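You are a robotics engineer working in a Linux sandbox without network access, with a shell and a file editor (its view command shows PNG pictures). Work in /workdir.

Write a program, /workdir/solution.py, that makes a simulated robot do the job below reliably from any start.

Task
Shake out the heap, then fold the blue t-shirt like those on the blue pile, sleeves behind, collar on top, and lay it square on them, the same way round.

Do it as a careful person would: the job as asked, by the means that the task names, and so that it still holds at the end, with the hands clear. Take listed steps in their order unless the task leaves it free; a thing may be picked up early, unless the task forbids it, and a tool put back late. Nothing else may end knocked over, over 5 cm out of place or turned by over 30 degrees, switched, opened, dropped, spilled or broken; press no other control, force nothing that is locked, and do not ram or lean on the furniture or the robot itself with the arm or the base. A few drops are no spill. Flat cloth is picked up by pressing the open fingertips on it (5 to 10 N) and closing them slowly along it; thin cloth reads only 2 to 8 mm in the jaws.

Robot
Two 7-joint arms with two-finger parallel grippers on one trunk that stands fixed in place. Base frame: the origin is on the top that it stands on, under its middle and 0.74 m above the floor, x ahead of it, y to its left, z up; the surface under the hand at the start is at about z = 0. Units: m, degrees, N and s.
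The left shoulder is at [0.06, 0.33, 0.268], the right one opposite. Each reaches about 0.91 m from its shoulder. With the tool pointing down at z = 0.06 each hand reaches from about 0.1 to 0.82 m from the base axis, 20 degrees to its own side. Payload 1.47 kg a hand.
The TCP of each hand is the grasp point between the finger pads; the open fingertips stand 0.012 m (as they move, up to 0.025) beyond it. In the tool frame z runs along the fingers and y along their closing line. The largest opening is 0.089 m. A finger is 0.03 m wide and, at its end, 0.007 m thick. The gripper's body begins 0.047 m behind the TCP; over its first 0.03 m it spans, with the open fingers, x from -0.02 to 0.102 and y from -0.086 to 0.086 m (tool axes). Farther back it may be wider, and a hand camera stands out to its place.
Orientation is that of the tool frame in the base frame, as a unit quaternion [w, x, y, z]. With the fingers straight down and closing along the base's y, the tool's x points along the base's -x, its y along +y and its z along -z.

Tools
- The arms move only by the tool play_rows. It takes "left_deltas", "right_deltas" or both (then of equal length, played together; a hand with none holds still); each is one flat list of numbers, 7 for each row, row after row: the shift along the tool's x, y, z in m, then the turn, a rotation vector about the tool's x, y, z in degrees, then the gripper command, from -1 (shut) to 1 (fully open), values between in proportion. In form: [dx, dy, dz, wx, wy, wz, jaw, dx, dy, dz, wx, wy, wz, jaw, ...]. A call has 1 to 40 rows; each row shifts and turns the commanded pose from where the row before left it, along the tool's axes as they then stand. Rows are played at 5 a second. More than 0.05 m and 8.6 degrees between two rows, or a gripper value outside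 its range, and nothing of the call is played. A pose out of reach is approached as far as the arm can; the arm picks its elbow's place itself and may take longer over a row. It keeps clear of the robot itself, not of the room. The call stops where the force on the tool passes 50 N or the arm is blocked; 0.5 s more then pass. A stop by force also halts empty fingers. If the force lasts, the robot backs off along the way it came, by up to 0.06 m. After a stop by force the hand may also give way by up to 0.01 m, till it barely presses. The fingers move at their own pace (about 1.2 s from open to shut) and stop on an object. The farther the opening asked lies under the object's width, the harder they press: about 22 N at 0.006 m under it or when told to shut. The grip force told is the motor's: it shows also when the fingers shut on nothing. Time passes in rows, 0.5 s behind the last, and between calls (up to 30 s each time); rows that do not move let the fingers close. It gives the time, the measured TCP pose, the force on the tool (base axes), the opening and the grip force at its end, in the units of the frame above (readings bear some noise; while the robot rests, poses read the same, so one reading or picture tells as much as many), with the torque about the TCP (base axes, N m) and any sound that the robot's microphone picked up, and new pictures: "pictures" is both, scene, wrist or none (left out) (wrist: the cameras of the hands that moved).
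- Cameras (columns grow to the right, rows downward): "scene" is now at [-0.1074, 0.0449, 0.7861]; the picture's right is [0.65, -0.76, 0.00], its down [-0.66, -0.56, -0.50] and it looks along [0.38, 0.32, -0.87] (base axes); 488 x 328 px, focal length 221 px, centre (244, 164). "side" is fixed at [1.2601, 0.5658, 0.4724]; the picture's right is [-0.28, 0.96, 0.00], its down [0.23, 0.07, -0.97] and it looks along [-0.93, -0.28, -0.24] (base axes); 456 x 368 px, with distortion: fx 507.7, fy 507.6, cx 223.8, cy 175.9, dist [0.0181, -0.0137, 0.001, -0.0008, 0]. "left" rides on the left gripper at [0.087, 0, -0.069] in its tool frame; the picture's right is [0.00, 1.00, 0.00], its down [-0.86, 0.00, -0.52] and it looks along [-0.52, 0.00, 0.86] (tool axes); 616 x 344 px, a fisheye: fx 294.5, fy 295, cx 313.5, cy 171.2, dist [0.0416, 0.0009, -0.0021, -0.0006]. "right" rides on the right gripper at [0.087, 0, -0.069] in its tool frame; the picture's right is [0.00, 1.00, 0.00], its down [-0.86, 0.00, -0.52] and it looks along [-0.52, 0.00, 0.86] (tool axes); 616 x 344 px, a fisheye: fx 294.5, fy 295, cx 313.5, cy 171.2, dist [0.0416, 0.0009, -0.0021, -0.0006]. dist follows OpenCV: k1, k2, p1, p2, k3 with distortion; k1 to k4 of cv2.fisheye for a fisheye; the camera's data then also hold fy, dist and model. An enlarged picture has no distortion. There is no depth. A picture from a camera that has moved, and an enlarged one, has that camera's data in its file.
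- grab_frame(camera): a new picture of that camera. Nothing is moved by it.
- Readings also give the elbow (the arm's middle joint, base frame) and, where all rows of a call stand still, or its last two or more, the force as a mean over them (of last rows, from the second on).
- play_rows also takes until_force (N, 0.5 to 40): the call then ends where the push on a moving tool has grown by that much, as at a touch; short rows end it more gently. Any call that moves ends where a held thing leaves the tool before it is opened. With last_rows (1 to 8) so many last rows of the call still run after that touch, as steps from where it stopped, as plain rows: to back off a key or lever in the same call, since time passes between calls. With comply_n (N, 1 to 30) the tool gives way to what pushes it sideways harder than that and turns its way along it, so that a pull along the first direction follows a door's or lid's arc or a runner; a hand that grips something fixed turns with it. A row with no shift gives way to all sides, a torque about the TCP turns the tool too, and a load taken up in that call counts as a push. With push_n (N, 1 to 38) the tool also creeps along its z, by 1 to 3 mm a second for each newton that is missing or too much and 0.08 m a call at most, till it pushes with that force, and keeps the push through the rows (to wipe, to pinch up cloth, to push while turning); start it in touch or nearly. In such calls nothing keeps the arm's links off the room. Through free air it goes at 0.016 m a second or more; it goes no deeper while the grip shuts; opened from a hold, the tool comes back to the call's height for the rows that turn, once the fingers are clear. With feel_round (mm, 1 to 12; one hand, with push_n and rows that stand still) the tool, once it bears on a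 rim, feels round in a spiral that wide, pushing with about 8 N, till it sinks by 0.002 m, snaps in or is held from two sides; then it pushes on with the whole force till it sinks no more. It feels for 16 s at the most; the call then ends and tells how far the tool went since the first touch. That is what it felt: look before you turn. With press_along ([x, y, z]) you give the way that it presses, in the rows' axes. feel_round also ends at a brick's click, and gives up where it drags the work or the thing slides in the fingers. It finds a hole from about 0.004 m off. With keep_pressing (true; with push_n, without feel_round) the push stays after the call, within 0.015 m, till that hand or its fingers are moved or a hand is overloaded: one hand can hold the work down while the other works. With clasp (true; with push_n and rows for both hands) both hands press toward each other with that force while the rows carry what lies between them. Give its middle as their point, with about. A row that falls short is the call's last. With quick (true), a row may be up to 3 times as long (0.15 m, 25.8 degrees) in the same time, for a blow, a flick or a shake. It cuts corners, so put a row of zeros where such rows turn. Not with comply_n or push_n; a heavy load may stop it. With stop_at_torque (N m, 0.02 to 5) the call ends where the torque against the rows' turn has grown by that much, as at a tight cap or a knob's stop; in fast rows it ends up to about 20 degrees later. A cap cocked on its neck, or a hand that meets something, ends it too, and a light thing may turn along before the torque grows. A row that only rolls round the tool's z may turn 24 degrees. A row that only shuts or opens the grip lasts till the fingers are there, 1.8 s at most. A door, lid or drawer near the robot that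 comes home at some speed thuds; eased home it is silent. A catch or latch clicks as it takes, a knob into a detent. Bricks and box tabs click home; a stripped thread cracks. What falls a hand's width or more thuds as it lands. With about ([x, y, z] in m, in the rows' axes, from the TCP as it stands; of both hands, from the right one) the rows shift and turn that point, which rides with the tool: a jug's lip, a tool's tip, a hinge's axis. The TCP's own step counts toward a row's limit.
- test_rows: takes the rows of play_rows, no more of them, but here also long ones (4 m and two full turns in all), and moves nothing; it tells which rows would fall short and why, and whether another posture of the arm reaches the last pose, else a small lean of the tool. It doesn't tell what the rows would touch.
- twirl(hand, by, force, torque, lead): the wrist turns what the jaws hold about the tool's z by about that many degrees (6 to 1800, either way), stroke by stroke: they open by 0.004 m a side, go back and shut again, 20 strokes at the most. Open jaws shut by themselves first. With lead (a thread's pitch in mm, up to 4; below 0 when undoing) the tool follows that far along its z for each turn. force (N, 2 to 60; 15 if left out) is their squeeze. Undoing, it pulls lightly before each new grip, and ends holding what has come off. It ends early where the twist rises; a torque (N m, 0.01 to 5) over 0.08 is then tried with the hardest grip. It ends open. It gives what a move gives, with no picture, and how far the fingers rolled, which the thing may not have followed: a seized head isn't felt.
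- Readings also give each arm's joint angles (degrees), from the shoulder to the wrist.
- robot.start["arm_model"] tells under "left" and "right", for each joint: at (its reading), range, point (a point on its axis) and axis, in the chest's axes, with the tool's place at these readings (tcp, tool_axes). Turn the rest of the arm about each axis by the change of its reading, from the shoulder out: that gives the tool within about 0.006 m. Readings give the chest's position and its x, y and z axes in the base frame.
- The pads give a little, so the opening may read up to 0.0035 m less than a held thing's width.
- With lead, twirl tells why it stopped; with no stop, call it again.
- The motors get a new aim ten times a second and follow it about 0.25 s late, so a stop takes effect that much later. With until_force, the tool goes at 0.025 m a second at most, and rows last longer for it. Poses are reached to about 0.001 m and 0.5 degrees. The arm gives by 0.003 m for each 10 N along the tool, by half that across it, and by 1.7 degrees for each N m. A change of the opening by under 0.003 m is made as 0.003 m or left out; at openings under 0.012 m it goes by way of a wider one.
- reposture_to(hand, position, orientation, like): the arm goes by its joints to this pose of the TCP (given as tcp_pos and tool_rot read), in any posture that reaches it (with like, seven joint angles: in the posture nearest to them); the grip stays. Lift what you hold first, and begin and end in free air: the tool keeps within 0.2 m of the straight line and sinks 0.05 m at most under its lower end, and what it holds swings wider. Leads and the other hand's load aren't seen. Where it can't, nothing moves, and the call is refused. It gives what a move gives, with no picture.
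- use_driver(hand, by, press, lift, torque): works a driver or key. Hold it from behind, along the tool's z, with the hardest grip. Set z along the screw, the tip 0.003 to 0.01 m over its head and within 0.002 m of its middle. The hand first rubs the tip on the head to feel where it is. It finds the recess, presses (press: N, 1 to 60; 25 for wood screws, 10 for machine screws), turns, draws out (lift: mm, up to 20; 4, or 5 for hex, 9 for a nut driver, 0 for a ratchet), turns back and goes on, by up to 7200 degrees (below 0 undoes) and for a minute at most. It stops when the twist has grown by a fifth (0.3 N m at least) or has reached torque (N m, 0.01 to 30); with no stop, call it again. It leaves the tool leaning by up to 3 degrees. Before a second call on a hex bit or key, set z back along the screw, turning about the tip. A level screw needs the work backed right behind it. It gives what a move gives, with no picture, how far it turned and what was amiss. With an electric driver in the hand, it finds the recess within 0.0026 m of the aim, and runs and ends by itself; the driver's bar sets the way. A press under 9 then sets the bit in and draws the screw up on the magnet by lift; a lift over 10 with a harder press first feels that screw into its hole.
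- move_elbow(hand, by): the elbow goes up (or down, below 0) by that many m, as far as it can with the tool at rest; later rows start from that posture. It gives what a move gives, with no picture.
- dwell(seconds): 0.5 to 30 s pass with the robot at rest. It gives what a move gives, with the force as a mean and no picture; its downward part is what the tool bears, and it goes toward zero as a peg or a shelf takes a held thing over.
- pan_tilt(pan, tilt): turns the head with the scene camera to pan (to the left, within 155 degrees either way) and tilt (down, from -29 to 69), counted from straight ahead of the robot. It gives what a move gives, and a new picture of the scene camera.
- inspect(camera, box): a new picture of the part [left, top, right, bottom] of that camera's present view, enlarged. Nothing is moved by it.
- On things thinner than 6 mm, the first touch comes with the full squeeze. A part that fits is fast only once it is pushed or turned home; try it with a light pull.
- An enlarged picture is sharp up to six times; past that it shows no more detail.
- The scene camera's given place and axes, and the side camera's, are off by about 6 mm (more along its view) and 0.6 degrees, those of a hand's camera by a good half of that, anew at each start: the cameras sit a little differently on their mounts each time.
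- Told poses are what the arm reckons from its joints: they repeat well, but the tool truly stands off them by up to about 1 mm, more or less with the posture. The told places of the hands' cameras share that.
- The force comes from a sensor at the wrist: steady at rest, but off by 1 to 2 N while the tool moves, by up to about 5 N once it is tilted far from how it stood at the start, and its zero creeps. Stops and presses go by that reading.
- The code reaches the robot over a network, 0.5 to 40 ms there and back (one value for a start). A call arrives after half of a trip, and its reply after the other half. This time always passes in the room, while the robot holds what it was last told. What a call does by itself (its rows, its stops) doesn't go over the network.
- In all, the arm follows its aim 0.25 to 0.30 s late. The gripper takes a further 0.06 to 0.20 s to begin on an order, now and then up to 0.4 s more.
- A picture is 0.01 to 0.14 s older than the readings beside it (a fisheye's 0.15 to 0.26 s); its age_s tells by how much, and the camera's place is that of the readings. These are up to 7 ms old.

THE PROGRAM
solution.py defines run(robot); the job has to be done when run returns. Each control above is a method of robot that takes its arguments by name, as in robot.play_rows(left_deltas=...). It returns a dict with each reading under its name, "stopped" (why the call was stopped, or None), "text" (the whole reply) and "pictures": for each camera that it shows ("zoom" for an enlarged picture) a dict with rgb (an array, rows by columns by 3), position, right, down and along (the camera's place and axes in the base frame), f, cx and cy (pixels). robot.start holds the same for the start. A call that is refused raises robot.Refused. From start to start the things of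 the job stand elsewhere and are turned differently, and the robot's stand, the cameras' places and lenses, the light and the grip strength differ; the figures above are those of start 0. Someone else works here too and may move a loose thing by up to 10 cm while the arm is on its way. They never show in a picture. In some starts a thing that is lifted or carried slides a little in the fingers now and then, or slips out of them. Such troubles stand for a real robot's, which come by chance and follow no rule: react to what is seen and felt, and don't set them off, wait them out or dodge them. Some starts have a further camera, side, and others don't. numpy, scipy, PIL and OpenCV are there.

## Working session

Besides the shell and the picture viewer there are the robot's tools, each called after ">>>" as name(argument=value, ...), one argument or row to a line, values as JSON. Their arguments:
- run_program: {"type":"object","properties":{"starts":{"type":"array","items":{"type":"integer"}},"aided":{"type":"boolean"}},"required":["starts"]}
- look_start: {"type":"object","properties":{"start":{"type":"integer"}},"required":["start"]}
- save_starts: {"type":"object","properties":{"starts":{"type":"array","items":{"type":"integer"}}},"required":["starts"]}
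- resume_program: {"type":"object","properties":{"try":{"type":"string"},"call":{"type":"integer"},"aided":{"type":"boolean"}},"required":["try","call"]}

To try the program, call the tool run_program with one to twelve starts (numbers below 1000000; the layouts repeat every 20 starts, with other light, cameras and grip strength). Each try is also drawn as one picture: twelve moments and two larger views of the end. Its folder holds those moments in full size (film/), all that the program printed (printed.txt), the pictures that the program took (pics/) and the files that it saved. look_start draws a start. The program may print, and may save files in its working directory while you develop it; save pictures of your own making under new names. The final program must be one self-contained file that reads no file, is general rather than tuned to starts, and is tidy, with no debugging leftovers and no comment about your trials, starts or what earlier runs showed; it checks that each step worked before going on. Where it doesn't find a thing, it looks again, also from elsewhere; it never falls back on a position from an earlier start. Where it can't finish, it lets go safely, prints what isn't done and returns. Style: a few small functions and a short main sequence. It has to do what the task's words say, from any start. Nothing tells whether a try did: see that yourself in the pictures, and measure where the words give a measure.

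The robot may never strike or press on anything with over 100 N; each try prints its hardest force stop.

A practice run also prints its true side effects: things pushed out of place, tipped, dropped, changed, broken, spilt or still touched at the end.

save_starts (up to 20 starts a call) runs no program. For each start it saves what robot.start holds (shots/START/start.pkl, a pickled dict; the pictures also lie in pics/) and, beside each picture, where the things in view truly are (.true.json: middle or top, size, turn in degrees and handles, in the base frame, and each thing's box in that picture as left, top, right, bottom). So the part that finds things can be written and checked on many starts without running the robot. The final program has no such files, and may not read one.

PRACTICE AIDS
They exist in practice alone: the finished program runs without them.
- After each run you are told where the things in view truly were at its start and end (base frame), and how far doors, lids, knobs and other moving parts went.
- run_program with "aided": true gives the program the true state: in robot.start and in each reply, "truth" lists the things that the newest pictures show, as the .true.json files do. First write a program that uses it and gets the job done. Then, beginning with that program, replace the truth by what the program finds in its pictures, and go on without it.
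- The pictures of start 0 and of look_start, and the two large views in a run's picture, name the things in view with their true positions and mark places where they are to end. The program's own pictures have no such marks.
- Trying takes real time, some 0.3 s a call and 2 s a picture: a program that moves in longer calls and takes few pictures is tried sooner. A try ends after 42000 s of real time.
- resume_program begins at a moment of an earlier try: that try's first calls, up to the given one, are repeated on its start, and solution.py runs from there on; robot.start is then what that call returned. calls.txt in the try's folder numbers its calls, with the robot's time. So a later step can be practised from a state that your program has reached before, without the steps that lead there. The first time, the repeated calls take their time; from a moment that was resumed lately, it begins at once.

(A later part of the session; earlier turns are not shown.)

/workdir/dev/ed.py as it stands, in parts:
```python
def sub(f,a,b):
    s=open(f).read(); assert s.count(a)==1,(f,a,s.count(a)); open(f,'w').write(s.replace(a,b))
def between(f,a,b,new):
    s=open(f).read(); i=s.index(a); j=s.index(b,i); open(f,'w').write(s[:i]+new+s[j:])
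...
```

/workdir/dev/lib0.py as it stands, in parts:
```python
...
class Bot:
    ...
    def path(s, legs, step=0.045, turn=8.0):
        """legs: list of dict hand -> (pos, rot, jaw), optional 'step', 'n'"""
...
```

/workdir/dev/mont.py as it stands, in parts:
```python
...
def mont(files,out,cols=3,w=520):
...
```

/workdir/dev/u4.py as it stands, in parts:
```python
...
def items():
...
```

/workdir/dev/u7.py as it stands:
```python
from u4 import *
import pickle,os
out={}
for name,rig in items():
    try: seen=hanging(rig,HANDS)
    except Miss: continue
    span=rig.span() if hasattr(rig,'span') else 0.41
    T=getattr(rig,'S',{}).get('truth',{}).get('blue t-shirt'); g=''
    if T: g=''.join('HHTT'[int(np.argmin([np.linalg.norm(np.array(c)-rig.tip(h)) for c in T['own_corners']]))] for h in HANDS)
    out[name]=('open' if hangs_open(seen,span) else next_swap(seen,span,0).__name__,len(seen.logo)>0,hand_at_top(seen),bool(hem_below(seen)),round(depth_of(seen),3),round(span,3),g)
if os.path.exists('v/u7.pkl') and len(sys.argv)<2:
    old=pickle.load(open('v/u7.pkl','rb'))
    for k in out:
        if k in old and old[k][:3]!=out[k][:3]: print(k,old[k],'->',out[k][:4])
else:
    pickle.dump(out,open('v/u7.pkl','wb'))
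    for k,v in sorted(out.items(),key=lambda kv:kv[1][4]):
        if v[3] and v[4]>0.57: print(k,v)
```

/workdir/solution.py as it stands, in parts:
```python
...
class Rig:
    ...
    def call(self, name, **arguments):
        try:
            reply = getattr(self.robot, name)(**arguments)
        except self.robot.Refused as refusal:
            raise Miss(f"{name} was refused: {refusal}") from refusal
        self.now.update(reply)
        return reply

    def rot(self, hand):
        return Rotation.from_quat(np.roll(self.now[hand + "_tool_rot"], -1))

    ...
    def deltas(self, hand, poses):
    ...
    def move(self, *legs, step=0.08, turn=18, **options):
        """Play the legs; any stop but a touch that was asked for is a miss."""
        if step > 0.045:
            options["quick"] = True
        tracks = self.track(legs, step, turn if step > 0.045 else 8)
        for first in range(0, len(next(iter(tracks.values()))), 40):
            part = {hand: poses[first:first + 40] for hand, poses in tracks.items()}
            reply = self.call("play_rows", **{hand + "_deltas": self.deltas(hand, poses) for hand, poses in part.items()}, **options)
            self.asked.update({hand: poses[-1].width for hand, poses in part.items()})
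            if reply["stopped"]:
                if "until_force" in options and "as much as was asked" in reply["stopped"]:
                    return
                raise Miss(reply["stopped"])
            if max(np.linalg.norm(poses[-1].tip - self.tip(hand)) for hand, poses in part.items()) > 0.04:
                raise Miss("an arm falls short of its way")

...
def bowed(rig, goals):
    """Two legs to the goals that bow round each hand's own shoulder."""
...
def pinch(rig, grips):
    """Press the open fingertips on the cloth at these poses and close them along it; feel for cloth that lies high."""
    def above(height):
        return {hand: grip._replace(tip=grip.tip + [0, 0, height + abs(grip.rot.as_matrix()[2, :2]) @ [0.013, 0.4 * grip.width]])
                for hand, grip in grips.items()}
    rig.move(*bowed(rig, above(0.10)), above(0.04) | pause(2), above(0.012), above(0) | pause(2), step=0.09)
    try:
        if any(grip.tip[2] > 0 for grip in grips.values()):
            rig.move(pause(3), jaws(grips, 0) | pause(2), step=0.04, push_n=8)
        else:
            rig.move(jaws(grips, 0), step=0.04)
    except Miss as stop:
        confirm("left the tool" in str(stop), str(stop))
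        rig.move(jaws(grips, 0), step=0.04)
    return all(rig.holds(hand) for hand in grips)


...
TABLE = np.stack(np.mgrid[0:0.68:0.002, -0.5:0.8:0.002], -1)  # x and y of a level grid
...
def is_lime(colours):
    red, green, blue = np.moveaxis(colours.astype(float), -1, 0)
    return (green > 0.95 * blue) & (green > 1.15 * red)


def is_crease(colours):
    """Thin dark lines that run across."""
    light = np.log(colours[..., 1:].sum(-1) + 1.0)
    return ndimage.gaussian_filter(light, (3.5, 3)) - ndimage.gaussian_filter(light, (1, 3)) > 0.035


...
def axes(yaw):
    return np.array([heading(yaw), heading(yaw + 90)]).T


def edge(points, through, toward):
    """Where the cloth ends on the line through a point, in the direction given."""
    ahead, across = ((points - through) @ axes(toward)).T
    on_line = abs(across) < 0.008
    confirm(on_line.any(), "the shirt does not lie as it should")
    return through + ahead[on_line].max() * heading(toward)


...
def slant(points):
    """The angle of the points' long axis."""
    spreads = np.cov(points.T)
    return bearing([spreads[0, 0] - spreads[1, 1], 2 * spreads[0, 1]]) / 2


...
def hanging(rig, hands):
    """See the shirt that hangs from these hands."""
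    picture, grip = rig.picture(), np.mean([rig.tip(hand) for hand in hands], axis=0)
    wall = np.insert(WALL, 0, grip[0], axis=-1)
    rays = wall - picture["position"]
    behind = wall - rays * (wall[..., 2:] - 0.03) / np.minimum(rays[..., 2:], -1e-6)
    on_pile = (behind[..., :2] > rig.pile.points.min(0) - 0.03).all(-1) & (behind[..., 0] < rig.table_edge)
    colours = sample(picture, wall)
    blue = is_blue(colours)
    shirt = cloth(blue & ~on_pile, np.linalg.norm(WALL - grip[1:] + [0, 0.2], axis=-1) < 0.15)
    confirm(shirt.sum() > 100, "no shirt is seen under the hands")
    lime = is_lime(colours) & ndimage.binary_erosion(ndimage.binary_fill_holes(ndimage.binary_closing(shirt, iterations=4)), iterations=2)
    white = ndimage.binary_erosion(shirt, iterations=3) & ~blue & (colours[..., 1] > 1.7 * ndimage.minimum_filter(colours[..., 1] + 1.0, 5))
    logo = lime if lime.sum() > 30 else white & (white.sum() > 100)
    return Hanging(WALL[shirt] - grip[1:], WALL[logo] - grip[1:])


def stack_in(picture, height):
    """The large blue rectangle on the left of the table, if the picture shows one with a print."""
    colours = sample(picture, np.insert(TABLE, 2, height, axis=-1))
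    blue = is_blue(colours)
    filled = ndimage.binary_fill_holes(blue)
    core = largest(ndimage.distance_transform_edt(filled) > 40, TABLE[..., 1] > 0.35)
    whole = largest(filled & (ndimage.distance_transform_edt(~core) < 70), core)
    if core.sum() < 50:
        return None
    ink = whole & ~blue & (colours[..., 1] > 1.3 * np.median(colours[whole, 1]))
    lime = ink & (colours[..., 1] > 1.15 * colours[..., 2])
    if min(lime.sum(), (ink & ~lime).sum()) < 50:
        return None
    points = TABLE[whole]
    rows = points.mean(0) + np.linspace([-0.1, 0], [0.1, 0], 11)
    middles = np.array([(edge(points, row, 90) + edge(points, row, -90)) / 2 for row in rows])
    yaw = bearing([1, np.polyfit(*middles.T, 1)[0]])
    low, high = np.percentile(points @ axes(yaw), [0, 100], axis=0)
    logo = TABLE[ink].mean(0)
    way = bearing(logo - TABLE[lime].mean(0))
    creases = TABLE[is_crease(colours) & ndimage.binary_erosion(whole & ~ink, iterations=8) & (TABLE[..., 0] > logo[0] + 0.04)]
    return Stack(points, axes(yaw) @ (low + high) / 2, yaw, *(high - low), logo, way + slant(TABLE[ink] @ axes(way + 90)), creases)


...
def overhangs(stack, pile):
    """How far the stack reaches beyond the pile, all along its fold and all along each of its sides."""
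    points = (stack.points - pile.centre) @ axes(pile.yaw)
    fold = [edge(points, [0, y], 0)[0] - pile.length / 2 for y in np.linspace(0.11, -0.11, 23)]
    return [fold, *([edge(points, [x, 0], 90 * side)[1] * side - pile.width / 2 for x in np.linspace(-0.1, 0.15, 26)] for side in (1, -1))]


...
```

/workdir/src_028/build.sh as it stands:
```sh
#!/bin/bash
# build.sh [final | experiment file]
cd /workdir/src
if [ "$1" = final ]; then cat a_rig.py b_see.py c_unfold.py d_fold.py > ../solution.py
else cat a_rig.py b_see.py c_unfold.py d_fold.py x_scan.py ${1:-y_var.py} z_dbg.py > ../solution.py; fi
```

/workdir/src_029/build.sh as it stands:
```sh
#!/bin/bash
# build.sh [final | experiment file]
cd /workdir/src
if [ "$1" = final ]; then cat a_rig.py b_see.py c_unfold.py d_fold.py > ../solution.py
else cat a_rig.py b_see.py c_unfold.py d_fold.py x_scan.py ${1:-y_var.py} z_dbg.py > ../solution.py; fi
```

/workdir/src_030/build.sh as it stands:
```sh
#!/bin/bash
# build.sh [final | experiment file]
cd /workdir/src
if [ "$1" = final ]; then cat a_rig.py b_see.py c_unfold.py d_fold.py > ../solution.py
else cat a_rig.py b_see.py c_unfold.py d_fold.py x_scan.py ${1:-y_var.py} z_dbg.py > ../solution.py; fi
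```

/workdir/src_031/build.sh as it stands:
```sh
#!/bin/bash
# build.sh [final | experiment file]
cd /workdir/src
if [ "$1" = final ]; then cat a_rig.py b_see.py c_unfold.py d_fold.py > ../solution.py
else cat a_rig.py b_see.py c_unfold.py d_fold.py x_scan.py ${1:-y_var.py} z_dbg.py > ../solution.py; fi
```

```bash
cd /workdir; python dev/u7.py base >/dev/null; python - <<'E'
import sys; sys.path.insert(0,'dev')
from ed import *
sub(A,'''            reply = self.call("play_rows", **{hand + "_deltas": self.deltas(hand, poses) for hand, poses in part.items()}, **options)
''','''            rows = {hand + "_deltas": self.deltas(hand, poses) for hand, poses in part.items()}
            reply = self.call("play_rows", **rows, **options)
''')
between(A,"    def above(height):","    rig.move(*bowed(rig, above",'''    def above(height):
        sag = {hand: abs(grip.rot.as_matrix()[2, :2]) @ [0.013, 0.4 * grip.width] for hand, grip in grips.items()}
        return {hand: grip._replace(tip=grip.tip + [0, 0, height + sag[hand]]) for hand, grip in grips.items()}
'''.replace("sag","dips"))
between(B,"    lime = is_lime(colours) &","    logo = lime if",'''    whole = ndimage.binary_fill_holes(ndimage.binary_closing(shirt, iterations=4))
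    lime = ndimage.binary_erosion(whole, iterations=2) & is_lime(colours)
    white = ndimage.binary_erosion(shirt, iterations=3) & ~blue & is_lettering(colours)
''')
sub(B,'''def is_crease(colours):''','''def is_lettering(colours):
    """Light strokes with sharp edges, unlike the sheen on a fold."""
    light = colours[..., 1] + 1.0
    return light > 1.7 * ndimage.minimum_filter(light, 5)


def is_crease(colours):''')
sub(B,'''    creases = TABLE[is_crease(colours)''','''    way += slant(TABLE[ink] @ axes(way + 90))
    creases = TABLE[is_crease(colours)''')
sub(B,"logo, way + slant(TABLE[ink] @ axes(way + 90)), creases)","logo, way, creases)")
sub(D,'''    return [fold, *([edge(points, [x, 0], 90 * side)[1] * side - pile.width / 2 for x in np.linspace(-0.1, 0.15, 26)] for side in (1, -1))]
''','''    left, right = ([edge(points, [x, 0], 90 * side)[1] * side - pile.width / 2 for x in np.linspace(-0.1, 0.15, 26)]
                   for side in (1, -1))
    return fold, left, right
''')
E
python dev/u7.py; python dev/u1.py ends runs/031_*; bash src/build.sh; SP=0.68 TOP=42/s011 timeout 500 python dev/t16.py "[0.36,0.52,2]" 2>&1 | grep -v snap | cut -c1-170 | tail -6; bash src/build.sh final; python -c "import runpy; runpy.run_path('solution.py')"; grep -n "log(\|pickle\|open(\|truth" solution.py; tail -62 solution.py; cp -r src src_032
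```

```text
031/500/162 0.62 fold  -1 L  -2 R  14 stick [5 2 4] creases   0 off [-5 -8] [ -5 -11] turn  1.8
031/501/190 1.33 fold  10 L   0 R  25 stick [ 8  7 20] creases   0 off [2 2] [ 2 -3] turn  2.7
031/501/535 0.79 fold   2 L  -4 R  12 stick [ 3  2 10] creases   0 off [-11  -1] [-11 -11] turn  6.0
031/502/183 0.99 fold   4 L   3 R  12 stick [3 6 5] creases   0 off [-22  14] [-22  13] turn  0.5
031/503/166 0.67 fold   5 L  13 R   4 stick [ 1 10  3] creases   0 off [-11  -6] [-11  -4] turn -0.8
031/504/161 1.69 fold   3 L   9 R  16 stick [5 8 5] creases   0 off [-20 -42] [-20 -39] turn -1.6
031/504/371 0.67 fold   8 L   6 R  11 stick [2 2 5] creases   0 off [11  3] [11  3] turn -0.0
031/505/180 0.78 fold   7 L  -7 R  18 stick [3 1 7] creases   0 off [-5 -5] [-5 -9] turn  2.5
untidiness t=278.7 w=0.089,0.0350000065 ->1.019 fold=-0.004 left=-0.003 right=-0.006 sticking_out=0.015 ahead=0.003 aside=0.002 turn=0.419
CHECK 1.019
untidiness t=278.7 w=0.089,0.0350000065 ->None
ABORT _ 278.700
wall 21.782

343:    light = np.log(colours[..., 1:].sum(-1) + 1.0)
690:def hangs_open(seen, span):
722:        if hangs_open(seen, rig.span()):
def smooth(rig):
    """Stroke the creases out over the fold, little by little, and pat the shirt down where the flaps lie under it."""
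    end = rig.pile.length / 2
    stroke(rig, [(end - 0.042, aside) for aside in (0.04, -0.04)], 0.014, by=0.025)
    for inside in 0.028, 0.015, 0.045, 0.02:
        stack = view_stack(rig, STACK_HEIGHT)
        sides = [side for side in (1, -1) if wants_stroke(stack, rig.pile, side)]
        if not sides:
            break
        stroke(rig, [(end - inside, 0.085 * side) for side in sides], 0.017, by=0.015)
    spots = [(ahead, 0.095) for ahead in np.linspace(end - 0.008, 0.06 - end, 8)]
    spots += [(ahead, 0.055) for ahead in np.linspace(0.1 - end, end - 0.015, 6)] + [(end - 0.005, 0.076)]
    stroke(rig, [(ahead, aside * side) for side in (-1, 1) for ahead, aside in spots], 0.012)


def untidiness(stack, pile):
    """The worst of the laid shirt's faults, as a share of what a neat fold allows."""
    sides = overhangs(stack, pile)
    fold, left, right = (np.percentile(side, 90) for side in sides)
    sticking_out = max(max(side) - np.median(side) for side in sides)
    ahead, aside = np.abs([offset(stack, pile, x, 0) - [0.004, 0] for x in (0, -0.1)]).max(0)
    turn = abs((stack.way - pile.way + 180) % 360 - 180)
    return max(fold / 0.025, max(left, right) / 0.023, (left + right) / 0.025, sticking_out / 0.015,
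               len(stack.creases) / 200, ahead / 0.022, aside / 0.025, turn / 7.5)


def fold_and_stack(rig):
    """Do the whole job; while there is time to do it again, a fold that is only just neat enough is not kept."""
    if rig.pile is None:
        get_ready(rig)
    halve(rig, shake_out(rig))
    fold_sides(rig)
    lay_on_pile(rig)
    smooth(rig)
    stack = view_stack(rig, STACK_HEIGHT)
    park(rig, ["left"])
    allowed = np.interp(rig.now["time"] / PATIENCE, [0.35, 0.75], [0.82, 1])
    confirm(untidiness(stack, rig.pile) < allowed, "the shirt does not lie like those on the pile")


def give_up(rig):
    """Set down on the table whatever is held, and take the hands away."""
    holding = [hand for hand in HANDS if rig.holds(hand)]
    if holding:
        rig.move(*[{hand: aloft(hand, 0.38, 0.1 * SIDE[hand], z) for hand in holding} for z in (0.6, 0.1)])
    clear(rig)


def run(robot):
    rig = Rig(robot)
    for _ in range(12):
        try:
            return fold_and_stack(rig)
        except Miss as miss:
            print(f"Not done yet: {miss}.")
        if rig.now["time"] > PATIENCE:
            break
    try:
        give_up(rig)
    except Miss as miss:
        print(f"The hands are not clear: {miss}.")
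    print("The blue t-shirt does not lie neatly folded on the blue pile.")
```

>>> run_program(
  starts=[506,507,508,509,510,511,512,513,514,515],
)

```text
start 506: the program ran to its end; ended at 141 s after 87 calls; force stops 0; side effects: staff tee on the floor; picture: runs/032_start506/film.png
truly, at the start (base frame, m): blue t-shirt middle [0.358, 0.177, 0.054], its own corners (two of the hem, then the upper outer ends) [[0.44, 0.138, 0.002], [0.415, 0.156, 0.002], [0.446, 0.225, 0.026], [0.435, 0.218, 0.001]], the middle of its top edge [0.328, 0.187, 0.087], 10% lying open; folded blue t-shirt middle [0.354, 0.493, 0.029], turned 91.0 degrees; folded blue t-shirt middle [0.348, 0.5, 0.009], turned 89.0 degrees
truly, at the end (base frame, m): blue t-shirt middle [0.603, 0.531, -0.715], its own corners (two of the hem, then the upper outer ends) [[0.646, 0.3, -0.73], [0.654, 0.415, -0.727], [0.699, 0.438, -0.739], [0.495, 0.716, -0.739]], the middle of its top edge [0.598, 0.671, -0.736], 22% lying open; folded blue t-shirt middle [0.354, 0.493, 0.029], turned 91.0 degrees; green shorts middle [0.395, -0.564, 0.04], its own corners (two of the hem, then the upper outer ends) [[0.338, -0.381, 0.031], [0.323, -0.398, 0.042], [0.243, -0.512, 0.033], [0.243, -0.501, 0.043]], the middle of its top edge [0.235, -0.692, 0.049], 33% lying open; folded green shorts middle [0.373, -0.549, 0.024], turned 91.0 degrees; folded blue t-shirt middle [0.348, 0.5, 0.009], turned 89.0 degrees; folded green shorts middle [0.391, -0.534, 0.008], turned 89.0 degrees
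Not done yet: the hands would come too near each other.
Not done yet: the blue t-shirt is not seen on the table.
Not done yet: the blue t-shirt is not seen on the table.
Not done yet: the blue t-shirt is not seen on the table.
Not done yet: the blue t-shirt is not seen on the table.
Not done yet: the blue t-shirt is not seen on the table.
Not done yet: the blue t-shirt is not seen on the table.
Not done yet: the blue t-shirt is not seen on the table.
Not done yet: the blue t-shirt is not seen on the table.
Not done yet: the blue t-shirt is not seen on the table.
Not done yet: the blue t-shirt is not seen on the table.
Not done yet: the blue t-shirt is not seen on the table.
The blue t-shirt does not lie neatly folded on the blue pile.

start 507: the program ran to its end; ended at 447 s after 193 calls; force stops 0; side effects: none; picture: runs/032_start507/film.png
truly, at the start (base frame, m): blue t-shirt middle [0.342, 0.174, 0.054], its own corners (two of the hem, then the upper outer ends) [[0.26, 0.212, 0.002], [0.285, 0.195, 0.002], [0.254, 0.125, 0.026], [0.265, 0.132, 0.001]], the middle of its top edge [0.372, 0.164, 0.087], 10% lying open; folded blue t-shirt middle [0.36, 0.526, 0.029], turned 92.0 degrees; folded blue t-shirt middle [0.354, 0.533, 0.009], turned 89.0 degrees
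truly, at the end (base frame, m): blue t-shirt middle [0.378, 0.526, 0.051], its own corners (two of the hem, then the upper outer ends) [[0.237, 0.497, 0.041], [0.236, 0.59, 0.041], [0.351, 0.578, 0.04], [0.321, 0.447, 0.04]], the middle of its top edge [0.185, 0.52, 0.041], 28% lying open; green shorts middle [0.395, -0.564, 0.04], its own corners (two of the hem, then the upper outer ends) [[0.338, -0.381, 0.031], [0.323, -0.398, 0.042], [0.243, -0.512, 0.034], [0.243, -0.501, 0.043]], the middle of its top edge [0.235, -0.692, 0.049], 33% lying open; folded blue t-shirt middle [0.361, 0.526, 0.029], turned 92.0 degrees; folded green shorts middle [0.373, -0.549, 0.024], turned 91.0 degrees; folded blue t-shirt middle [0.354, 0.533, 0.009], turned 89.0 degrees; folded green shorts middle [0.391, -0.534, 0.008], turned 89.0 degrees
Not done yet: the shirt is twisted.

start 508: the program ran to its end; ended at 305 s after 137 calls; force stops 0; side effects: none; picture: runs/032_start508/film.png
truly, at the start (base frame, m): blue t-shirt middle [0.358, 0.177, 0.054], its own corners (two of the hem, then the upper outer ends) [[0.44, 0.138, 0.002], [0.415, 0.155, 0.002], [0.446, 0.225, 0.026], [0.435, 0.218, 0.001]], the middle of its top edge [0.328, 0.186, 0.087], 10% lying open; folded blue t-shirt middle [0.383, 0.527, 0.029], turned 91.0 degrees; folded blue t-shirt middle [0.376, 0.535, 0.009], turned 88.0 degrees
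truly, at the end (base frame, m): blue t-shirt middle [0.411, 0.533, 0.051], its own corners (two of the hem, then the upper outer ends) [[0.255, 0.471, 0.041], [0.331, 0.605, 0.041], [0.403, 0.635, 0.04], [0.363, 0.469, 0.04]], the middle of its top edge [0.219, 0.532, 0.041], 30% lying open; green shorts middle [0.395, -0.564, 0.04], its own corners (two of the hem, then the upper outer ends) [[0.338, -0.381, 0.031], [0.323, -0.398, 0.042], [0.242, -0.512, 0.033], [0.243, -0.501, 0.043]], the middle of its top edge [0.234, -0.692, 0.049], 33% lying open; folded blue t-shirt middle [0.383, 0.527, 0.029], turned 91.0 degrees; folded green shorts middle [0.373, -0.549, 0.024], turned 91.0 degrees; folded blue t-shirt middle [0.376, 0.535, 0.009], turned 88.0 degrees; folded green shorts middle [0.391, -0.535, 0.008], turned 89.0 degrees

start 509: the program ran to its end; ended at 308 s after 135 calls; force stops 0; side effects: none; picture: runs/032_start509/film.png
truly, at the start (base frame, m): blue t-shirt middle [0.358, 0.153, 0.044], its own corners (two of the hem, then the upper outer ends) [[0.452, 0.16, 0.003], [0.348, 0.134, 0.002], [0.439, 0.278, 0.012], [0.427, 0.093, 0.001]], the middle of its top edge [0.249, 0.184, 0.005], 12% lying open; folded blue t-shirt middle [0.365, 0.506, 0.029], turned 88.0 degrees; folded blue t-shirt middle [0.36, 0.517, 0.009], turned 86.0 degrees
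truly, at the end (base frame, m): blue t-shirt middle [0.385, 0.507, 0.051], its own corners (two of the hem, then the upper outer ends) [[0.26, 0.48, 0.041], [0.254, 0.595, 0.049], [0.341, 0.597, 0.04], [0.308, 0.446, 0.045]], the middle of its top edge [0.192, 0.528, 0.041], 28% lying open; folded blue t-shirt middle [0.366, 0.506, 0.029], turned 88.0 degrees; green shorts middle [0.395, -0.564, 0.04], its own corners (two of the hem, then the upper outer ends) [[0.338, -0.381, 0.031], [0.323, -0.398, 0.042], [0.243, -0.512, 0.033], [0.243, -0.501, 0.043]], the middle of its top edge [0.235, -0.692, 0.049], 33% lying open; folded green shorts middle [0.373, -0.549, 0.024], turned 91.0 degrees; folded blue t-shirt middle [0.36, 0.517, 0.009], turned 86.0 degrees; folded green shorts middle [0.391, -0.534, 0.008], turned 89.0 degrees

start 510: the program ran to its end; ended at 881 s after 388 calls; force stops 0; side effects: none; picture: runs/032_start510/film.png
truly, at the start (base frame, m): blue t-shirt middle [0.341, 0.198, 0.044], its own corners (two of the hem, then the upper outer ends) [[0.248, 0.19, 0.004], [0.352, 0.216, 0.002], [0.261, 0.073, 0.012], [0.273, 0.257, 0.001]], the middle of its top edge [0.451, 0.166, 0.005], 12% lying open; folded blue t-shirt middle [0.352, 0.53, 0.029], turned 92.0 degrees; folded blue t-shirt middle [0.346, 0.537, 0.009], turned 89.0 degrees
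truly, at the end (base frame, m): blue t-shirt middle [0.373, 0.53, 0.052], its own corners (two of the hem, then the upper outer ends) [[0.228, 0.491, 0.041], [0.263, 0.583, 0.041], [0.36, 0.638, 0.042], [0.319, 0.451, 0.04]], the middle of its top edge [0.18, 0.526, 0.041], 29% lying open; green shorts middle [0.395, -0.564, 0.04], its own corners (two of the hem, then the upper outer ends) [[0.338, -0.381, 0.031], [0.323, -0.398, 0.042], [0.243, -0.512, 0.034], [0.243, -0.501, 0.043]], the middle of its top edge [0.235, -0.692, 0.049], 33% lying open; folded blue t-shirt middle [0.353, 0.53, 0.029], turned 92.0 degrees; folded green shorts middle [0.373, -0.549, 0.024], turned 91.0 degrees; folded blue t-shirt middle [0.346, 0.537, 0.009], turned 89.0 degrees; folded green shorts middle [0.391, -0.534, 0.008], turned 89.0 degrees
Not done yet: the shirt does not lie like those on the pile.
Not done yet: the shirt does not lie like those on the pile.

start 511: the program ran to its end; ended at 829 s after 372 calls; force stops 0; side effects: none; picture: runs/032_start511/film.png
truly, at the start (base frame, m): blue t-shirt middle [0.358, 0.153, 0.044], its own corners (two of the hem, then the upper outer ends) [[0.452, 0.16, 0.003], [0.348, 0.134, 0.002], [0.439, 0.278, 0.012], [0.427, 0.093, 0.001]], the middle of its top edge [0.249, 0.184, 0.005], 12% lying open; folded blue t-shirt middle [0.367, 0.502, 0.029], turned 94.0 degrees; folded blue t-shirt middle [0.362, 0.507, 0.009], turned 91.0 degrees
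truly, at the end (base frame, m): blue t-shirt middle [0.385, 0.51, 0.051], its own corners (two of the hem, then the upper outer ends) [[0.241, 0.429, 0.041], [0.277, 0.544, 0.041], [0.334, 0.613, 0.04], [0.347, 0.456, 0.04]], the middle of its top edge [0.197, 0.491, 0.041], 29% lying open; folded blue t-shirt middle [0.367, 0.502, 0.029], turned 94.0 degrees; green shorts middle [0.395, -0.564, 0.04], its own corners (two of the hem, then the upper outer ends) [[0.338, -0.381, 0.031], [0.323, -0.398, 0.042], [0.243, -0.512, 0.033], [0.243, -0.501, 0.043]], the middle of its top edge [0.235, -0.692, 0.049], 33% lying open; folded blue t-shirt middle [0.362, 0.507, 0.009], turned 91.0 degrees; folded green shorts middle [0.373, -0.549, 0.024], turned 91.0 degrees; folded green shorts middle [0.391, -0.534, 0.008], turned 89.0 degrees
Not done yet: the shirt does not lie like those on the pile.
Not done yet: the first side is not folded in as far as the pile's.

start 512: the program ran to its end; ended at 667 s after 309 calls; force stops 0; side effects: none; picture: runs/032_start512/film.png
truly, at the start (base frame, m): blue t-shirt middle [0.341, 0.198, 0.044], its own corners (two of the hem, then the upper outer ends) [[0.248, 0.19, 0.004], [0.352, 0.216, 0.002], [0.261, 0.073, 0.012], [0.273, 0.257, 0.001]], the middle of its top edge [0.451, 0.166, 0.005], 12% lying open; folded blue t-shirt middle [0.376, 0.542, 0.029], turned 92.0 degrees; folded blue t-shirt middle [0.37, 0.549, 0.009], turned 89.0 degrees
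truly, at the end (base frame, m): blue t-shirt middle [0.399, 0.543, 0.05], its own corners (two of the hem, then the upper outer ends) [[0.25, 0.502, 0.041], [0.271, 0.613, 0.04], [0.376, 0.59, 0.04], [0.34, 0.455, 0.04]], the middle of its top edge [0.211, 0.54, 0.041], 28% lying open; green shorts middle [0.395, -0.564, 0.04], its own corners (two of the hem, then the upper outer ends) [[0.338, -0.381, 0.031], [0.323, -0.398, 0.042], [0.243, -0.512, 0.033], [0.243, -0.501, 0.043]], the middle of its top edge [0.235, -0.692, 0.049], 33% lying open; folded blue t-shirt middle [0.376, 0.542, 0.029], turned 92.0 degrees; folded green shorts middle [0.373, -0.549, 0.024], turned 91.0 degrees; folded blue t-shirt middle [0.37, 0.549, 0.009], turned 89.0 degrees; folded green shorts middle [0.391, -0.534, 0.008], turned 89.0 degrees
Not done yet: the first side is not folded in as far as the pile's.
Not done yet: the heap does not shake out.

start 513: the program ran to its end; ended at 551 s after 258 calls; force stops 0; side effects: none; picture: runs/032_start513/film.png
truly, at the start (base frame, m): blue t-shirt middle [0.358, 0.152, 0.044], its own corners (two of the hem, then the upper outer ends) [[0.452, 0.16, 0.003], [0.348, 0.134, 0.002], [0.439, 0.278, 0.012], [0.427, 0.093, 0.001]], the middle of its top edge [0.249, 0.184, 0.005], 12% lying open; folded blue t-shirt middle [0.374, 0.507, 0.029], turned 95.0 degrees; folded blue t-shirt middle [0.369, 0.51, 0.009], turned 92.0 degrees
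truly, at the end (base frame, m): blue t-shirt middle [0.4, 0.511, 0.05], its own corners (two of the hem, then the upper outer ends) [[0.292, 0.43, 0.041], [0.289, 0.576, 0.051], [0.35, 0.582, 0.041], [0.343, 0.457, 0.04]], the middle of its top edge [0.194, 0.492, 0.041], 31% lying open; folded blue t-shirt middle [0.374, 0.507, 0.029], turned 95.0 degrees; green shorts middle [0.395, -0.564, 0.04], its own corners (two of the hem, then the upper outer ends) [[0.338, -0.381, 0.031], [0.323, -0.398, 0.042], [0.242, -0.512, 0.033], [0.243, -0.501, 0.043]], the middle of its top edge [0.234, -0.692, 0.049], 33% lying open; folded blue t-shirt middle [0.369, 0.51, 0.009], turned 92.0 degrees; folded green shorts middle [0.373, -0.549, 0.024], turned 91.0 degrees; folded green shorts middle [0.391, -0.535, 0.008], turned 89.0 degrees
Not done yet: the folded shirt is not as wide as the pile.

start 514: the program ran to its end; ended at 302 s after 137 calls; force stops 0; side effects: none; picture: runs/032_start514/film.png
truly, at the start (base frame, m): blue t-shirt middle [0.358, 0.177, 0.054], its own corners (two of the hem, then the upper outer ends) [[0.44, 0.138, 0.002], [0.415, 0.156, 0.002], [0.446, 0.225, 0.026], [0.435, 0.218, 0.001]], the middle of its top edge [0.328, 0.187, 0.087], 10% lying open; folded blue t-shirt middle [0.378, 0.507, 0.029], turned 94.0 degrees; folded blue t-shirt middle [0.373, 0.511, 0.009], turned 92.0 degrees
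truly, at the end (base frame, m): blue t-shirt middle [0.402, 0.503, 0.05], its own corners (two of the hem, then the upper outer ends) [[0.278, 0.411, 0.041], [0.304, 0.567, 0.047], [0.382, 0.555, 0.04], [0.358, 0.417, 0.04]], the middle of its top edge [0.205, 0.477, 0.041], 31% lying open; folded blue t-shirt middle [0.378, 0.507, 0.029], turned 94.0 degrees; green shorts middle [0.395, -0.564, 0.04], its own corners (two of the hem, then the upper outer ends) [[0.338, -0.381, 0.031], [0.323, -0.398, 0.042], [0.243, -0.512, 0.033], [0.243, -0.501, 0.043]], the middle of its top edge [0.235, -0.692, 0.049], 33% lying open; folded green shorts middle [0.373, -0.549, 0.024], turned 91.0 degrees; folded blue t-shirt middle [0.373, 0.511, 0.009], turned 92.0 degrees; folded green shorts middle [0.391, -0.534, 0.008], turned 89.0 degrees

start 515: the program ran to its end; ended at 292 s after 128 calls; force stops 0; side effects: none; picture: runs/032_start515/film.png
truly, at the start (base frame, m): blue t-shirt middle [0.358, 0.177, 0.054], its own corners (two of the hem, then the upper outer ends) [[0.44, 0.138, 0.002], [0.415, 0.155, 0.002], [0.446, 0.225, 0.026], [0.435, 0.218, 0.001]], the middle of its top edge [0.328, 0.186, 0.087], 10% lying open; folded blue t-shirt middle [0.385, 0.504, 0.029], turned 91.0 degrees; folded blue t-shirt middle [0.379, 0.512, 0.009], turned 88.0 degrees
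truly, at the end (base frame, m): blue t-shirt middle [0.413, 0.507, 0.051], its own corners (two of the hem, then the upper outer ends) [[0.295, 0.485, 0.041], [0.297, 0.578, 0.045], [0.38, 0.543, 0.04], [0.366, 0.455, 0.04]], the middle of its top edge [0.215, 0.521, 0.041], 29% lying open; folded blue t-shirt middle [0.385, 0.504, 0.029], turned 91.0 degrees; green shorts middle [0.395, -0.564, 0.04], its own corners (two of the hem, then the upper outer ends) [[0.338, -0.381, 0.031], [0.323, -0.398, 0.042], [0.242, -0.512, 0.033], [0.243, -0.501, 0.043]], the middle of its top edge [0.234, -0.692, 0.049], 33% lying open; folded green shorts middle [0.373, -0.549, 0.024], turned 91.0 degrees; folded blue t-shirt middle [0.379, 0.512, 0.009], turned 88.0 degrees; folded green shorts middle [0.391, -0.535, 0.008], turned 89.0 degrees
```

```bash
cd /workdir; python dev/u1.py ends runs/032_*; cp v/m.png v/ends.png; python - <<'E'
import sys; sys.path.insert(0,'dev')
from u1 import *
fs=[f for f in sorted(glob.glob('runs/032_start506/pics/*.png')) if 11<int(os.path.basename(f)[:3])<50]
mont(fs+sorted(glob.glob('runs/032_start506/film/*.png'))[:8],'v/m.png',4,480)
E
head -45 runs/032_start506/calls.txt | tr '\n' ';'
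```

```text
032/507/230 0.50 fold  -4 L   3 R  -0 stick [2 7 4] creases   0 off [  0 -12] [  0 -11] turn -1.0
032/508/166 0.73 fold  12 L  10 R   8 stick [10  2  9] creases   0 off [-3 -6] [-3 -6] turn -0.0
032/509/163 0.54 fold   6 L  -2 R   1 stick [5 4 3] creases  13 off [-9 13] [-9 13] turn  0.0
032/510/164 1.11 fold  -0 L  -3 R  26 stick [ 2  6 10] creases   0 off [-9 -5] [ -8 -11] turn  3.0
032/510/310 1.08 fold   2 L  -9 R  25 stick [ 6  6 12] creases   0 off [-11  -8] [-11  -8] turn -0.1
032/510/429 0.62 fold   4 L -11 R   7 stick [5 3 5] creases   0 off [-10 -15] [-9 -9] turn -4.0
032/511/190 1.03 fold  -4 L  -3 R  21 stick [ 2  4 15] creases   0 off [-18  -9] [-18 -12] turn  1.7
032/511/414 0.56 fold   2 L  -0 R   4 stick [5 7 6] creases   0 off [-12   3] [-12   3] turn  0.4
032/512/350 0.51 fold   9 L  -0 R   2 stick [8 5 6] creases   0 off [3 3] [3 6] turn -1.6
032/513/296 0.67 fold  10 L  -0 R  11 stick [ 2  1 10] creases   0 off [-15  -1] [-15  -3] turn  1.3
032/514/167 0.75 fold   7 L   2 R  17 stick [5 4 7] creases   0 off [ -8 -15] [ -8 -18] turn  1.7
032/515/157 0.65 fold  16 L   8 R  -4 stick [7 7 2] creases   0 off [-2  3] [-2 11] turn -4.9
1 4.5 s reposture_to;2 7.2 s reposture_to;3 8.5 s pan_tilt;4 10.5 s play_rows;5 10.5 s inspect;6 13.1 s play_rows;7 13.1 s inspect;8 15.1 s play_rows;9 15.1 s grab_frame;10 16.2 s play_rows;11 16.2 s inspect;12 20.1 s play_rows;13 21.7 s play_rows;14 26.0 s play_rows;15 29.4 s play_rows;16 29.4 s grab_frame;17 33.6 s play_rows;18 35.2 s play_rows;19 36.7 s play_rows;20 38.9 s play_rows;21 39.0 s inspect;22 41.8 s play_rows;23 47.3 s play_rows;24 51.3 s play_rows;25 54.8 s play_rows;26 54.9 s grab_frame;27 58.7 s play_rows;28 58.7 s inspect;29 61.5 s play_rows;30 64.3 s play_rows;31 67.3 s play_rows;32 72.9 s play_rows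;33 73.7 s play_rows;34 75.6 s play_rows;35 75.6 s grab_frame;36 80.4 s play_rows;37 82.0 s play_rows;38 83.2 s play_rows;39 85.4 s play_rows;40 85.4 s inspect;41 87.0 s play_rows;42 88.5 s play_rows;43 90.8 s reposture_to;44 90.9 s inspect;45 93.7 s play_rows;
```

View /workdir/v/m.png

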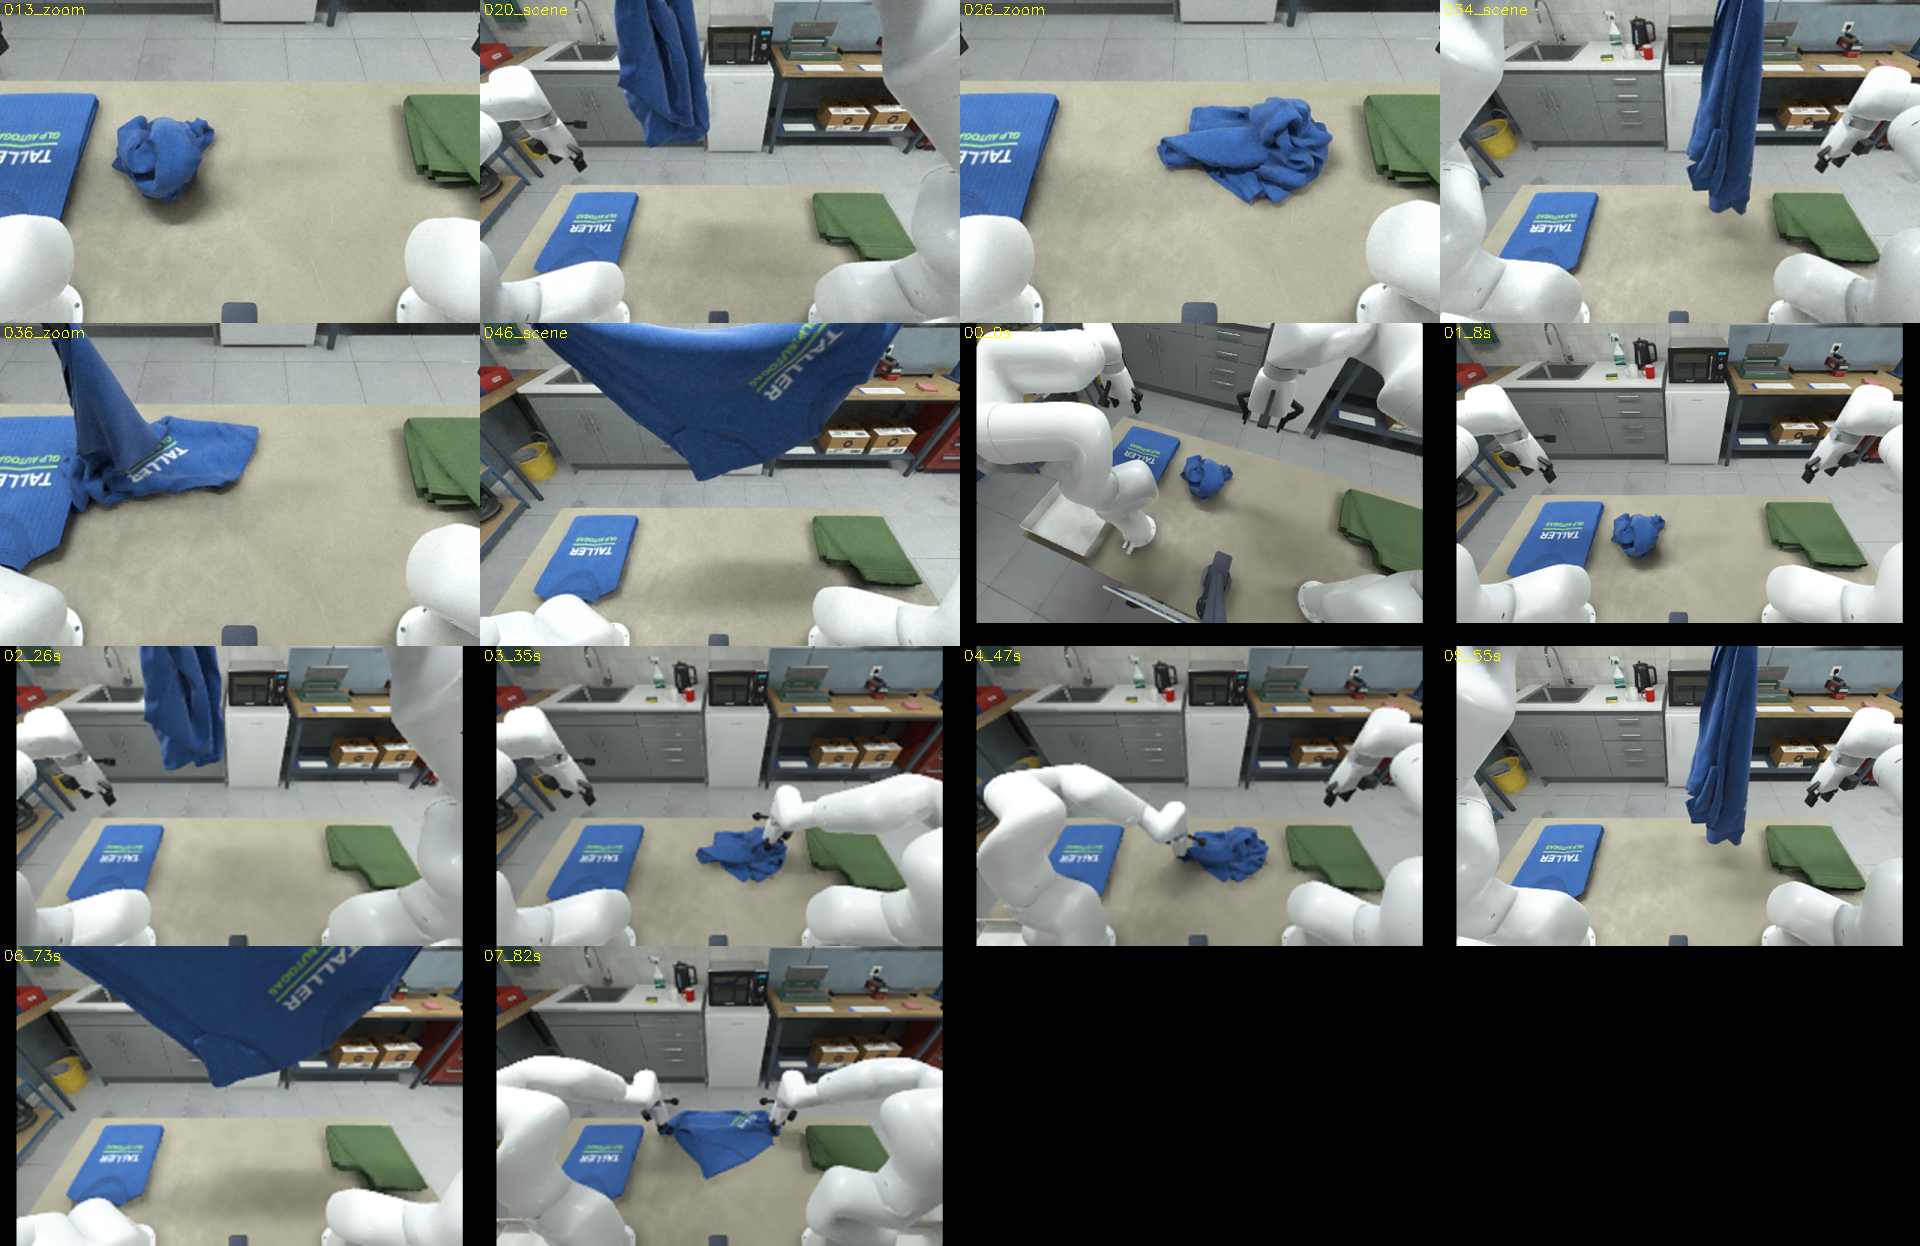

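View /workdir/v/ends.png

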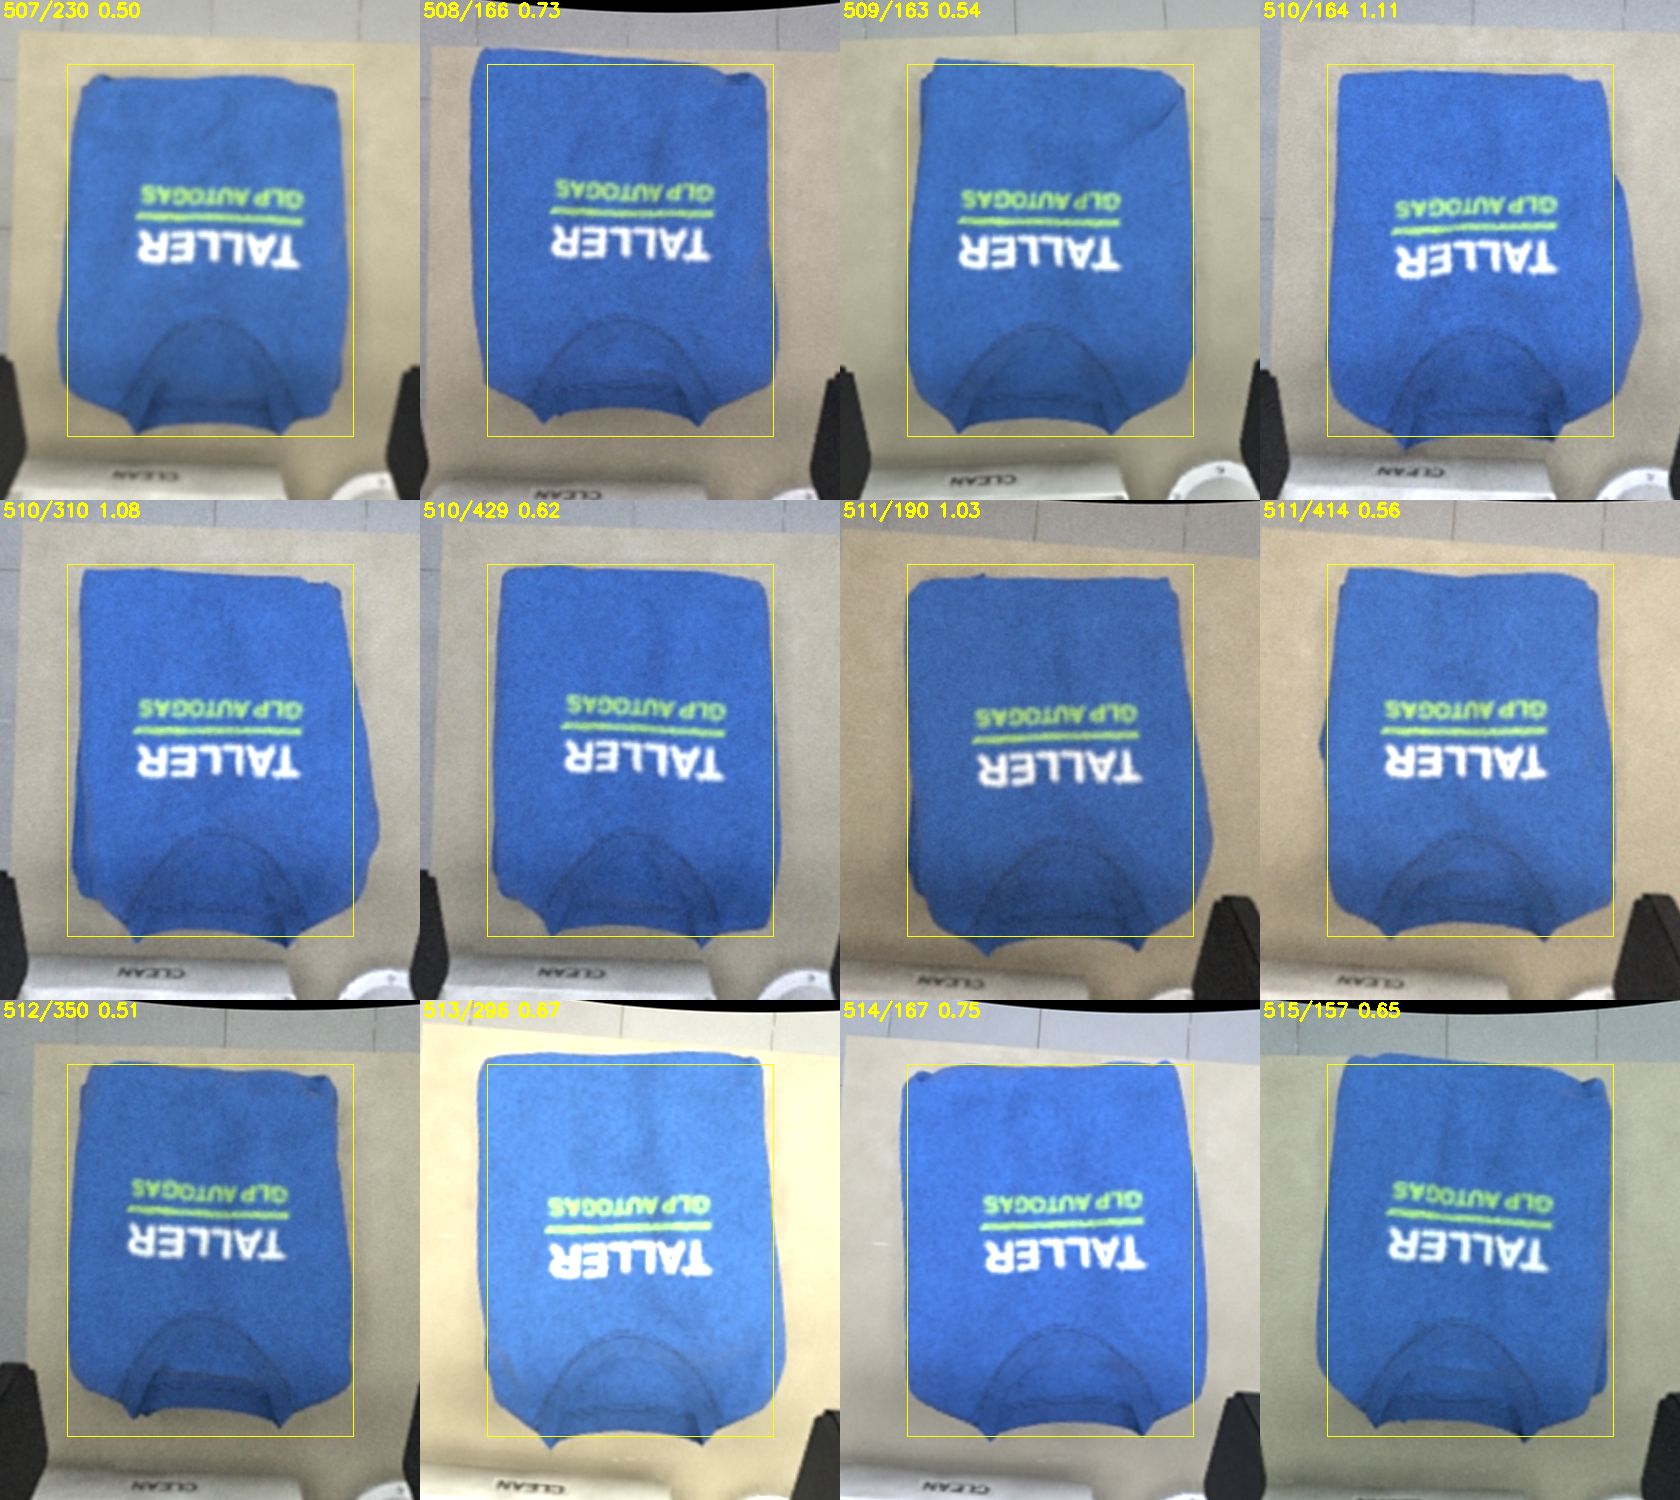

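```bash
cd /workdir; python - <<'E'
import sys; sys.path.insert(0,'dev')
from u1 import *
fs=[f for f in sorted(glob.glob('runs/032_start506/pics/*.png')) if 46<int(os.path.basename(f)[:3])][:4]
mont(sorted(glob.glob('runs/032_start506/film/*.png'))[7:]+fs,'v/m.png',3,600)
E
```

```text
(no output)
```

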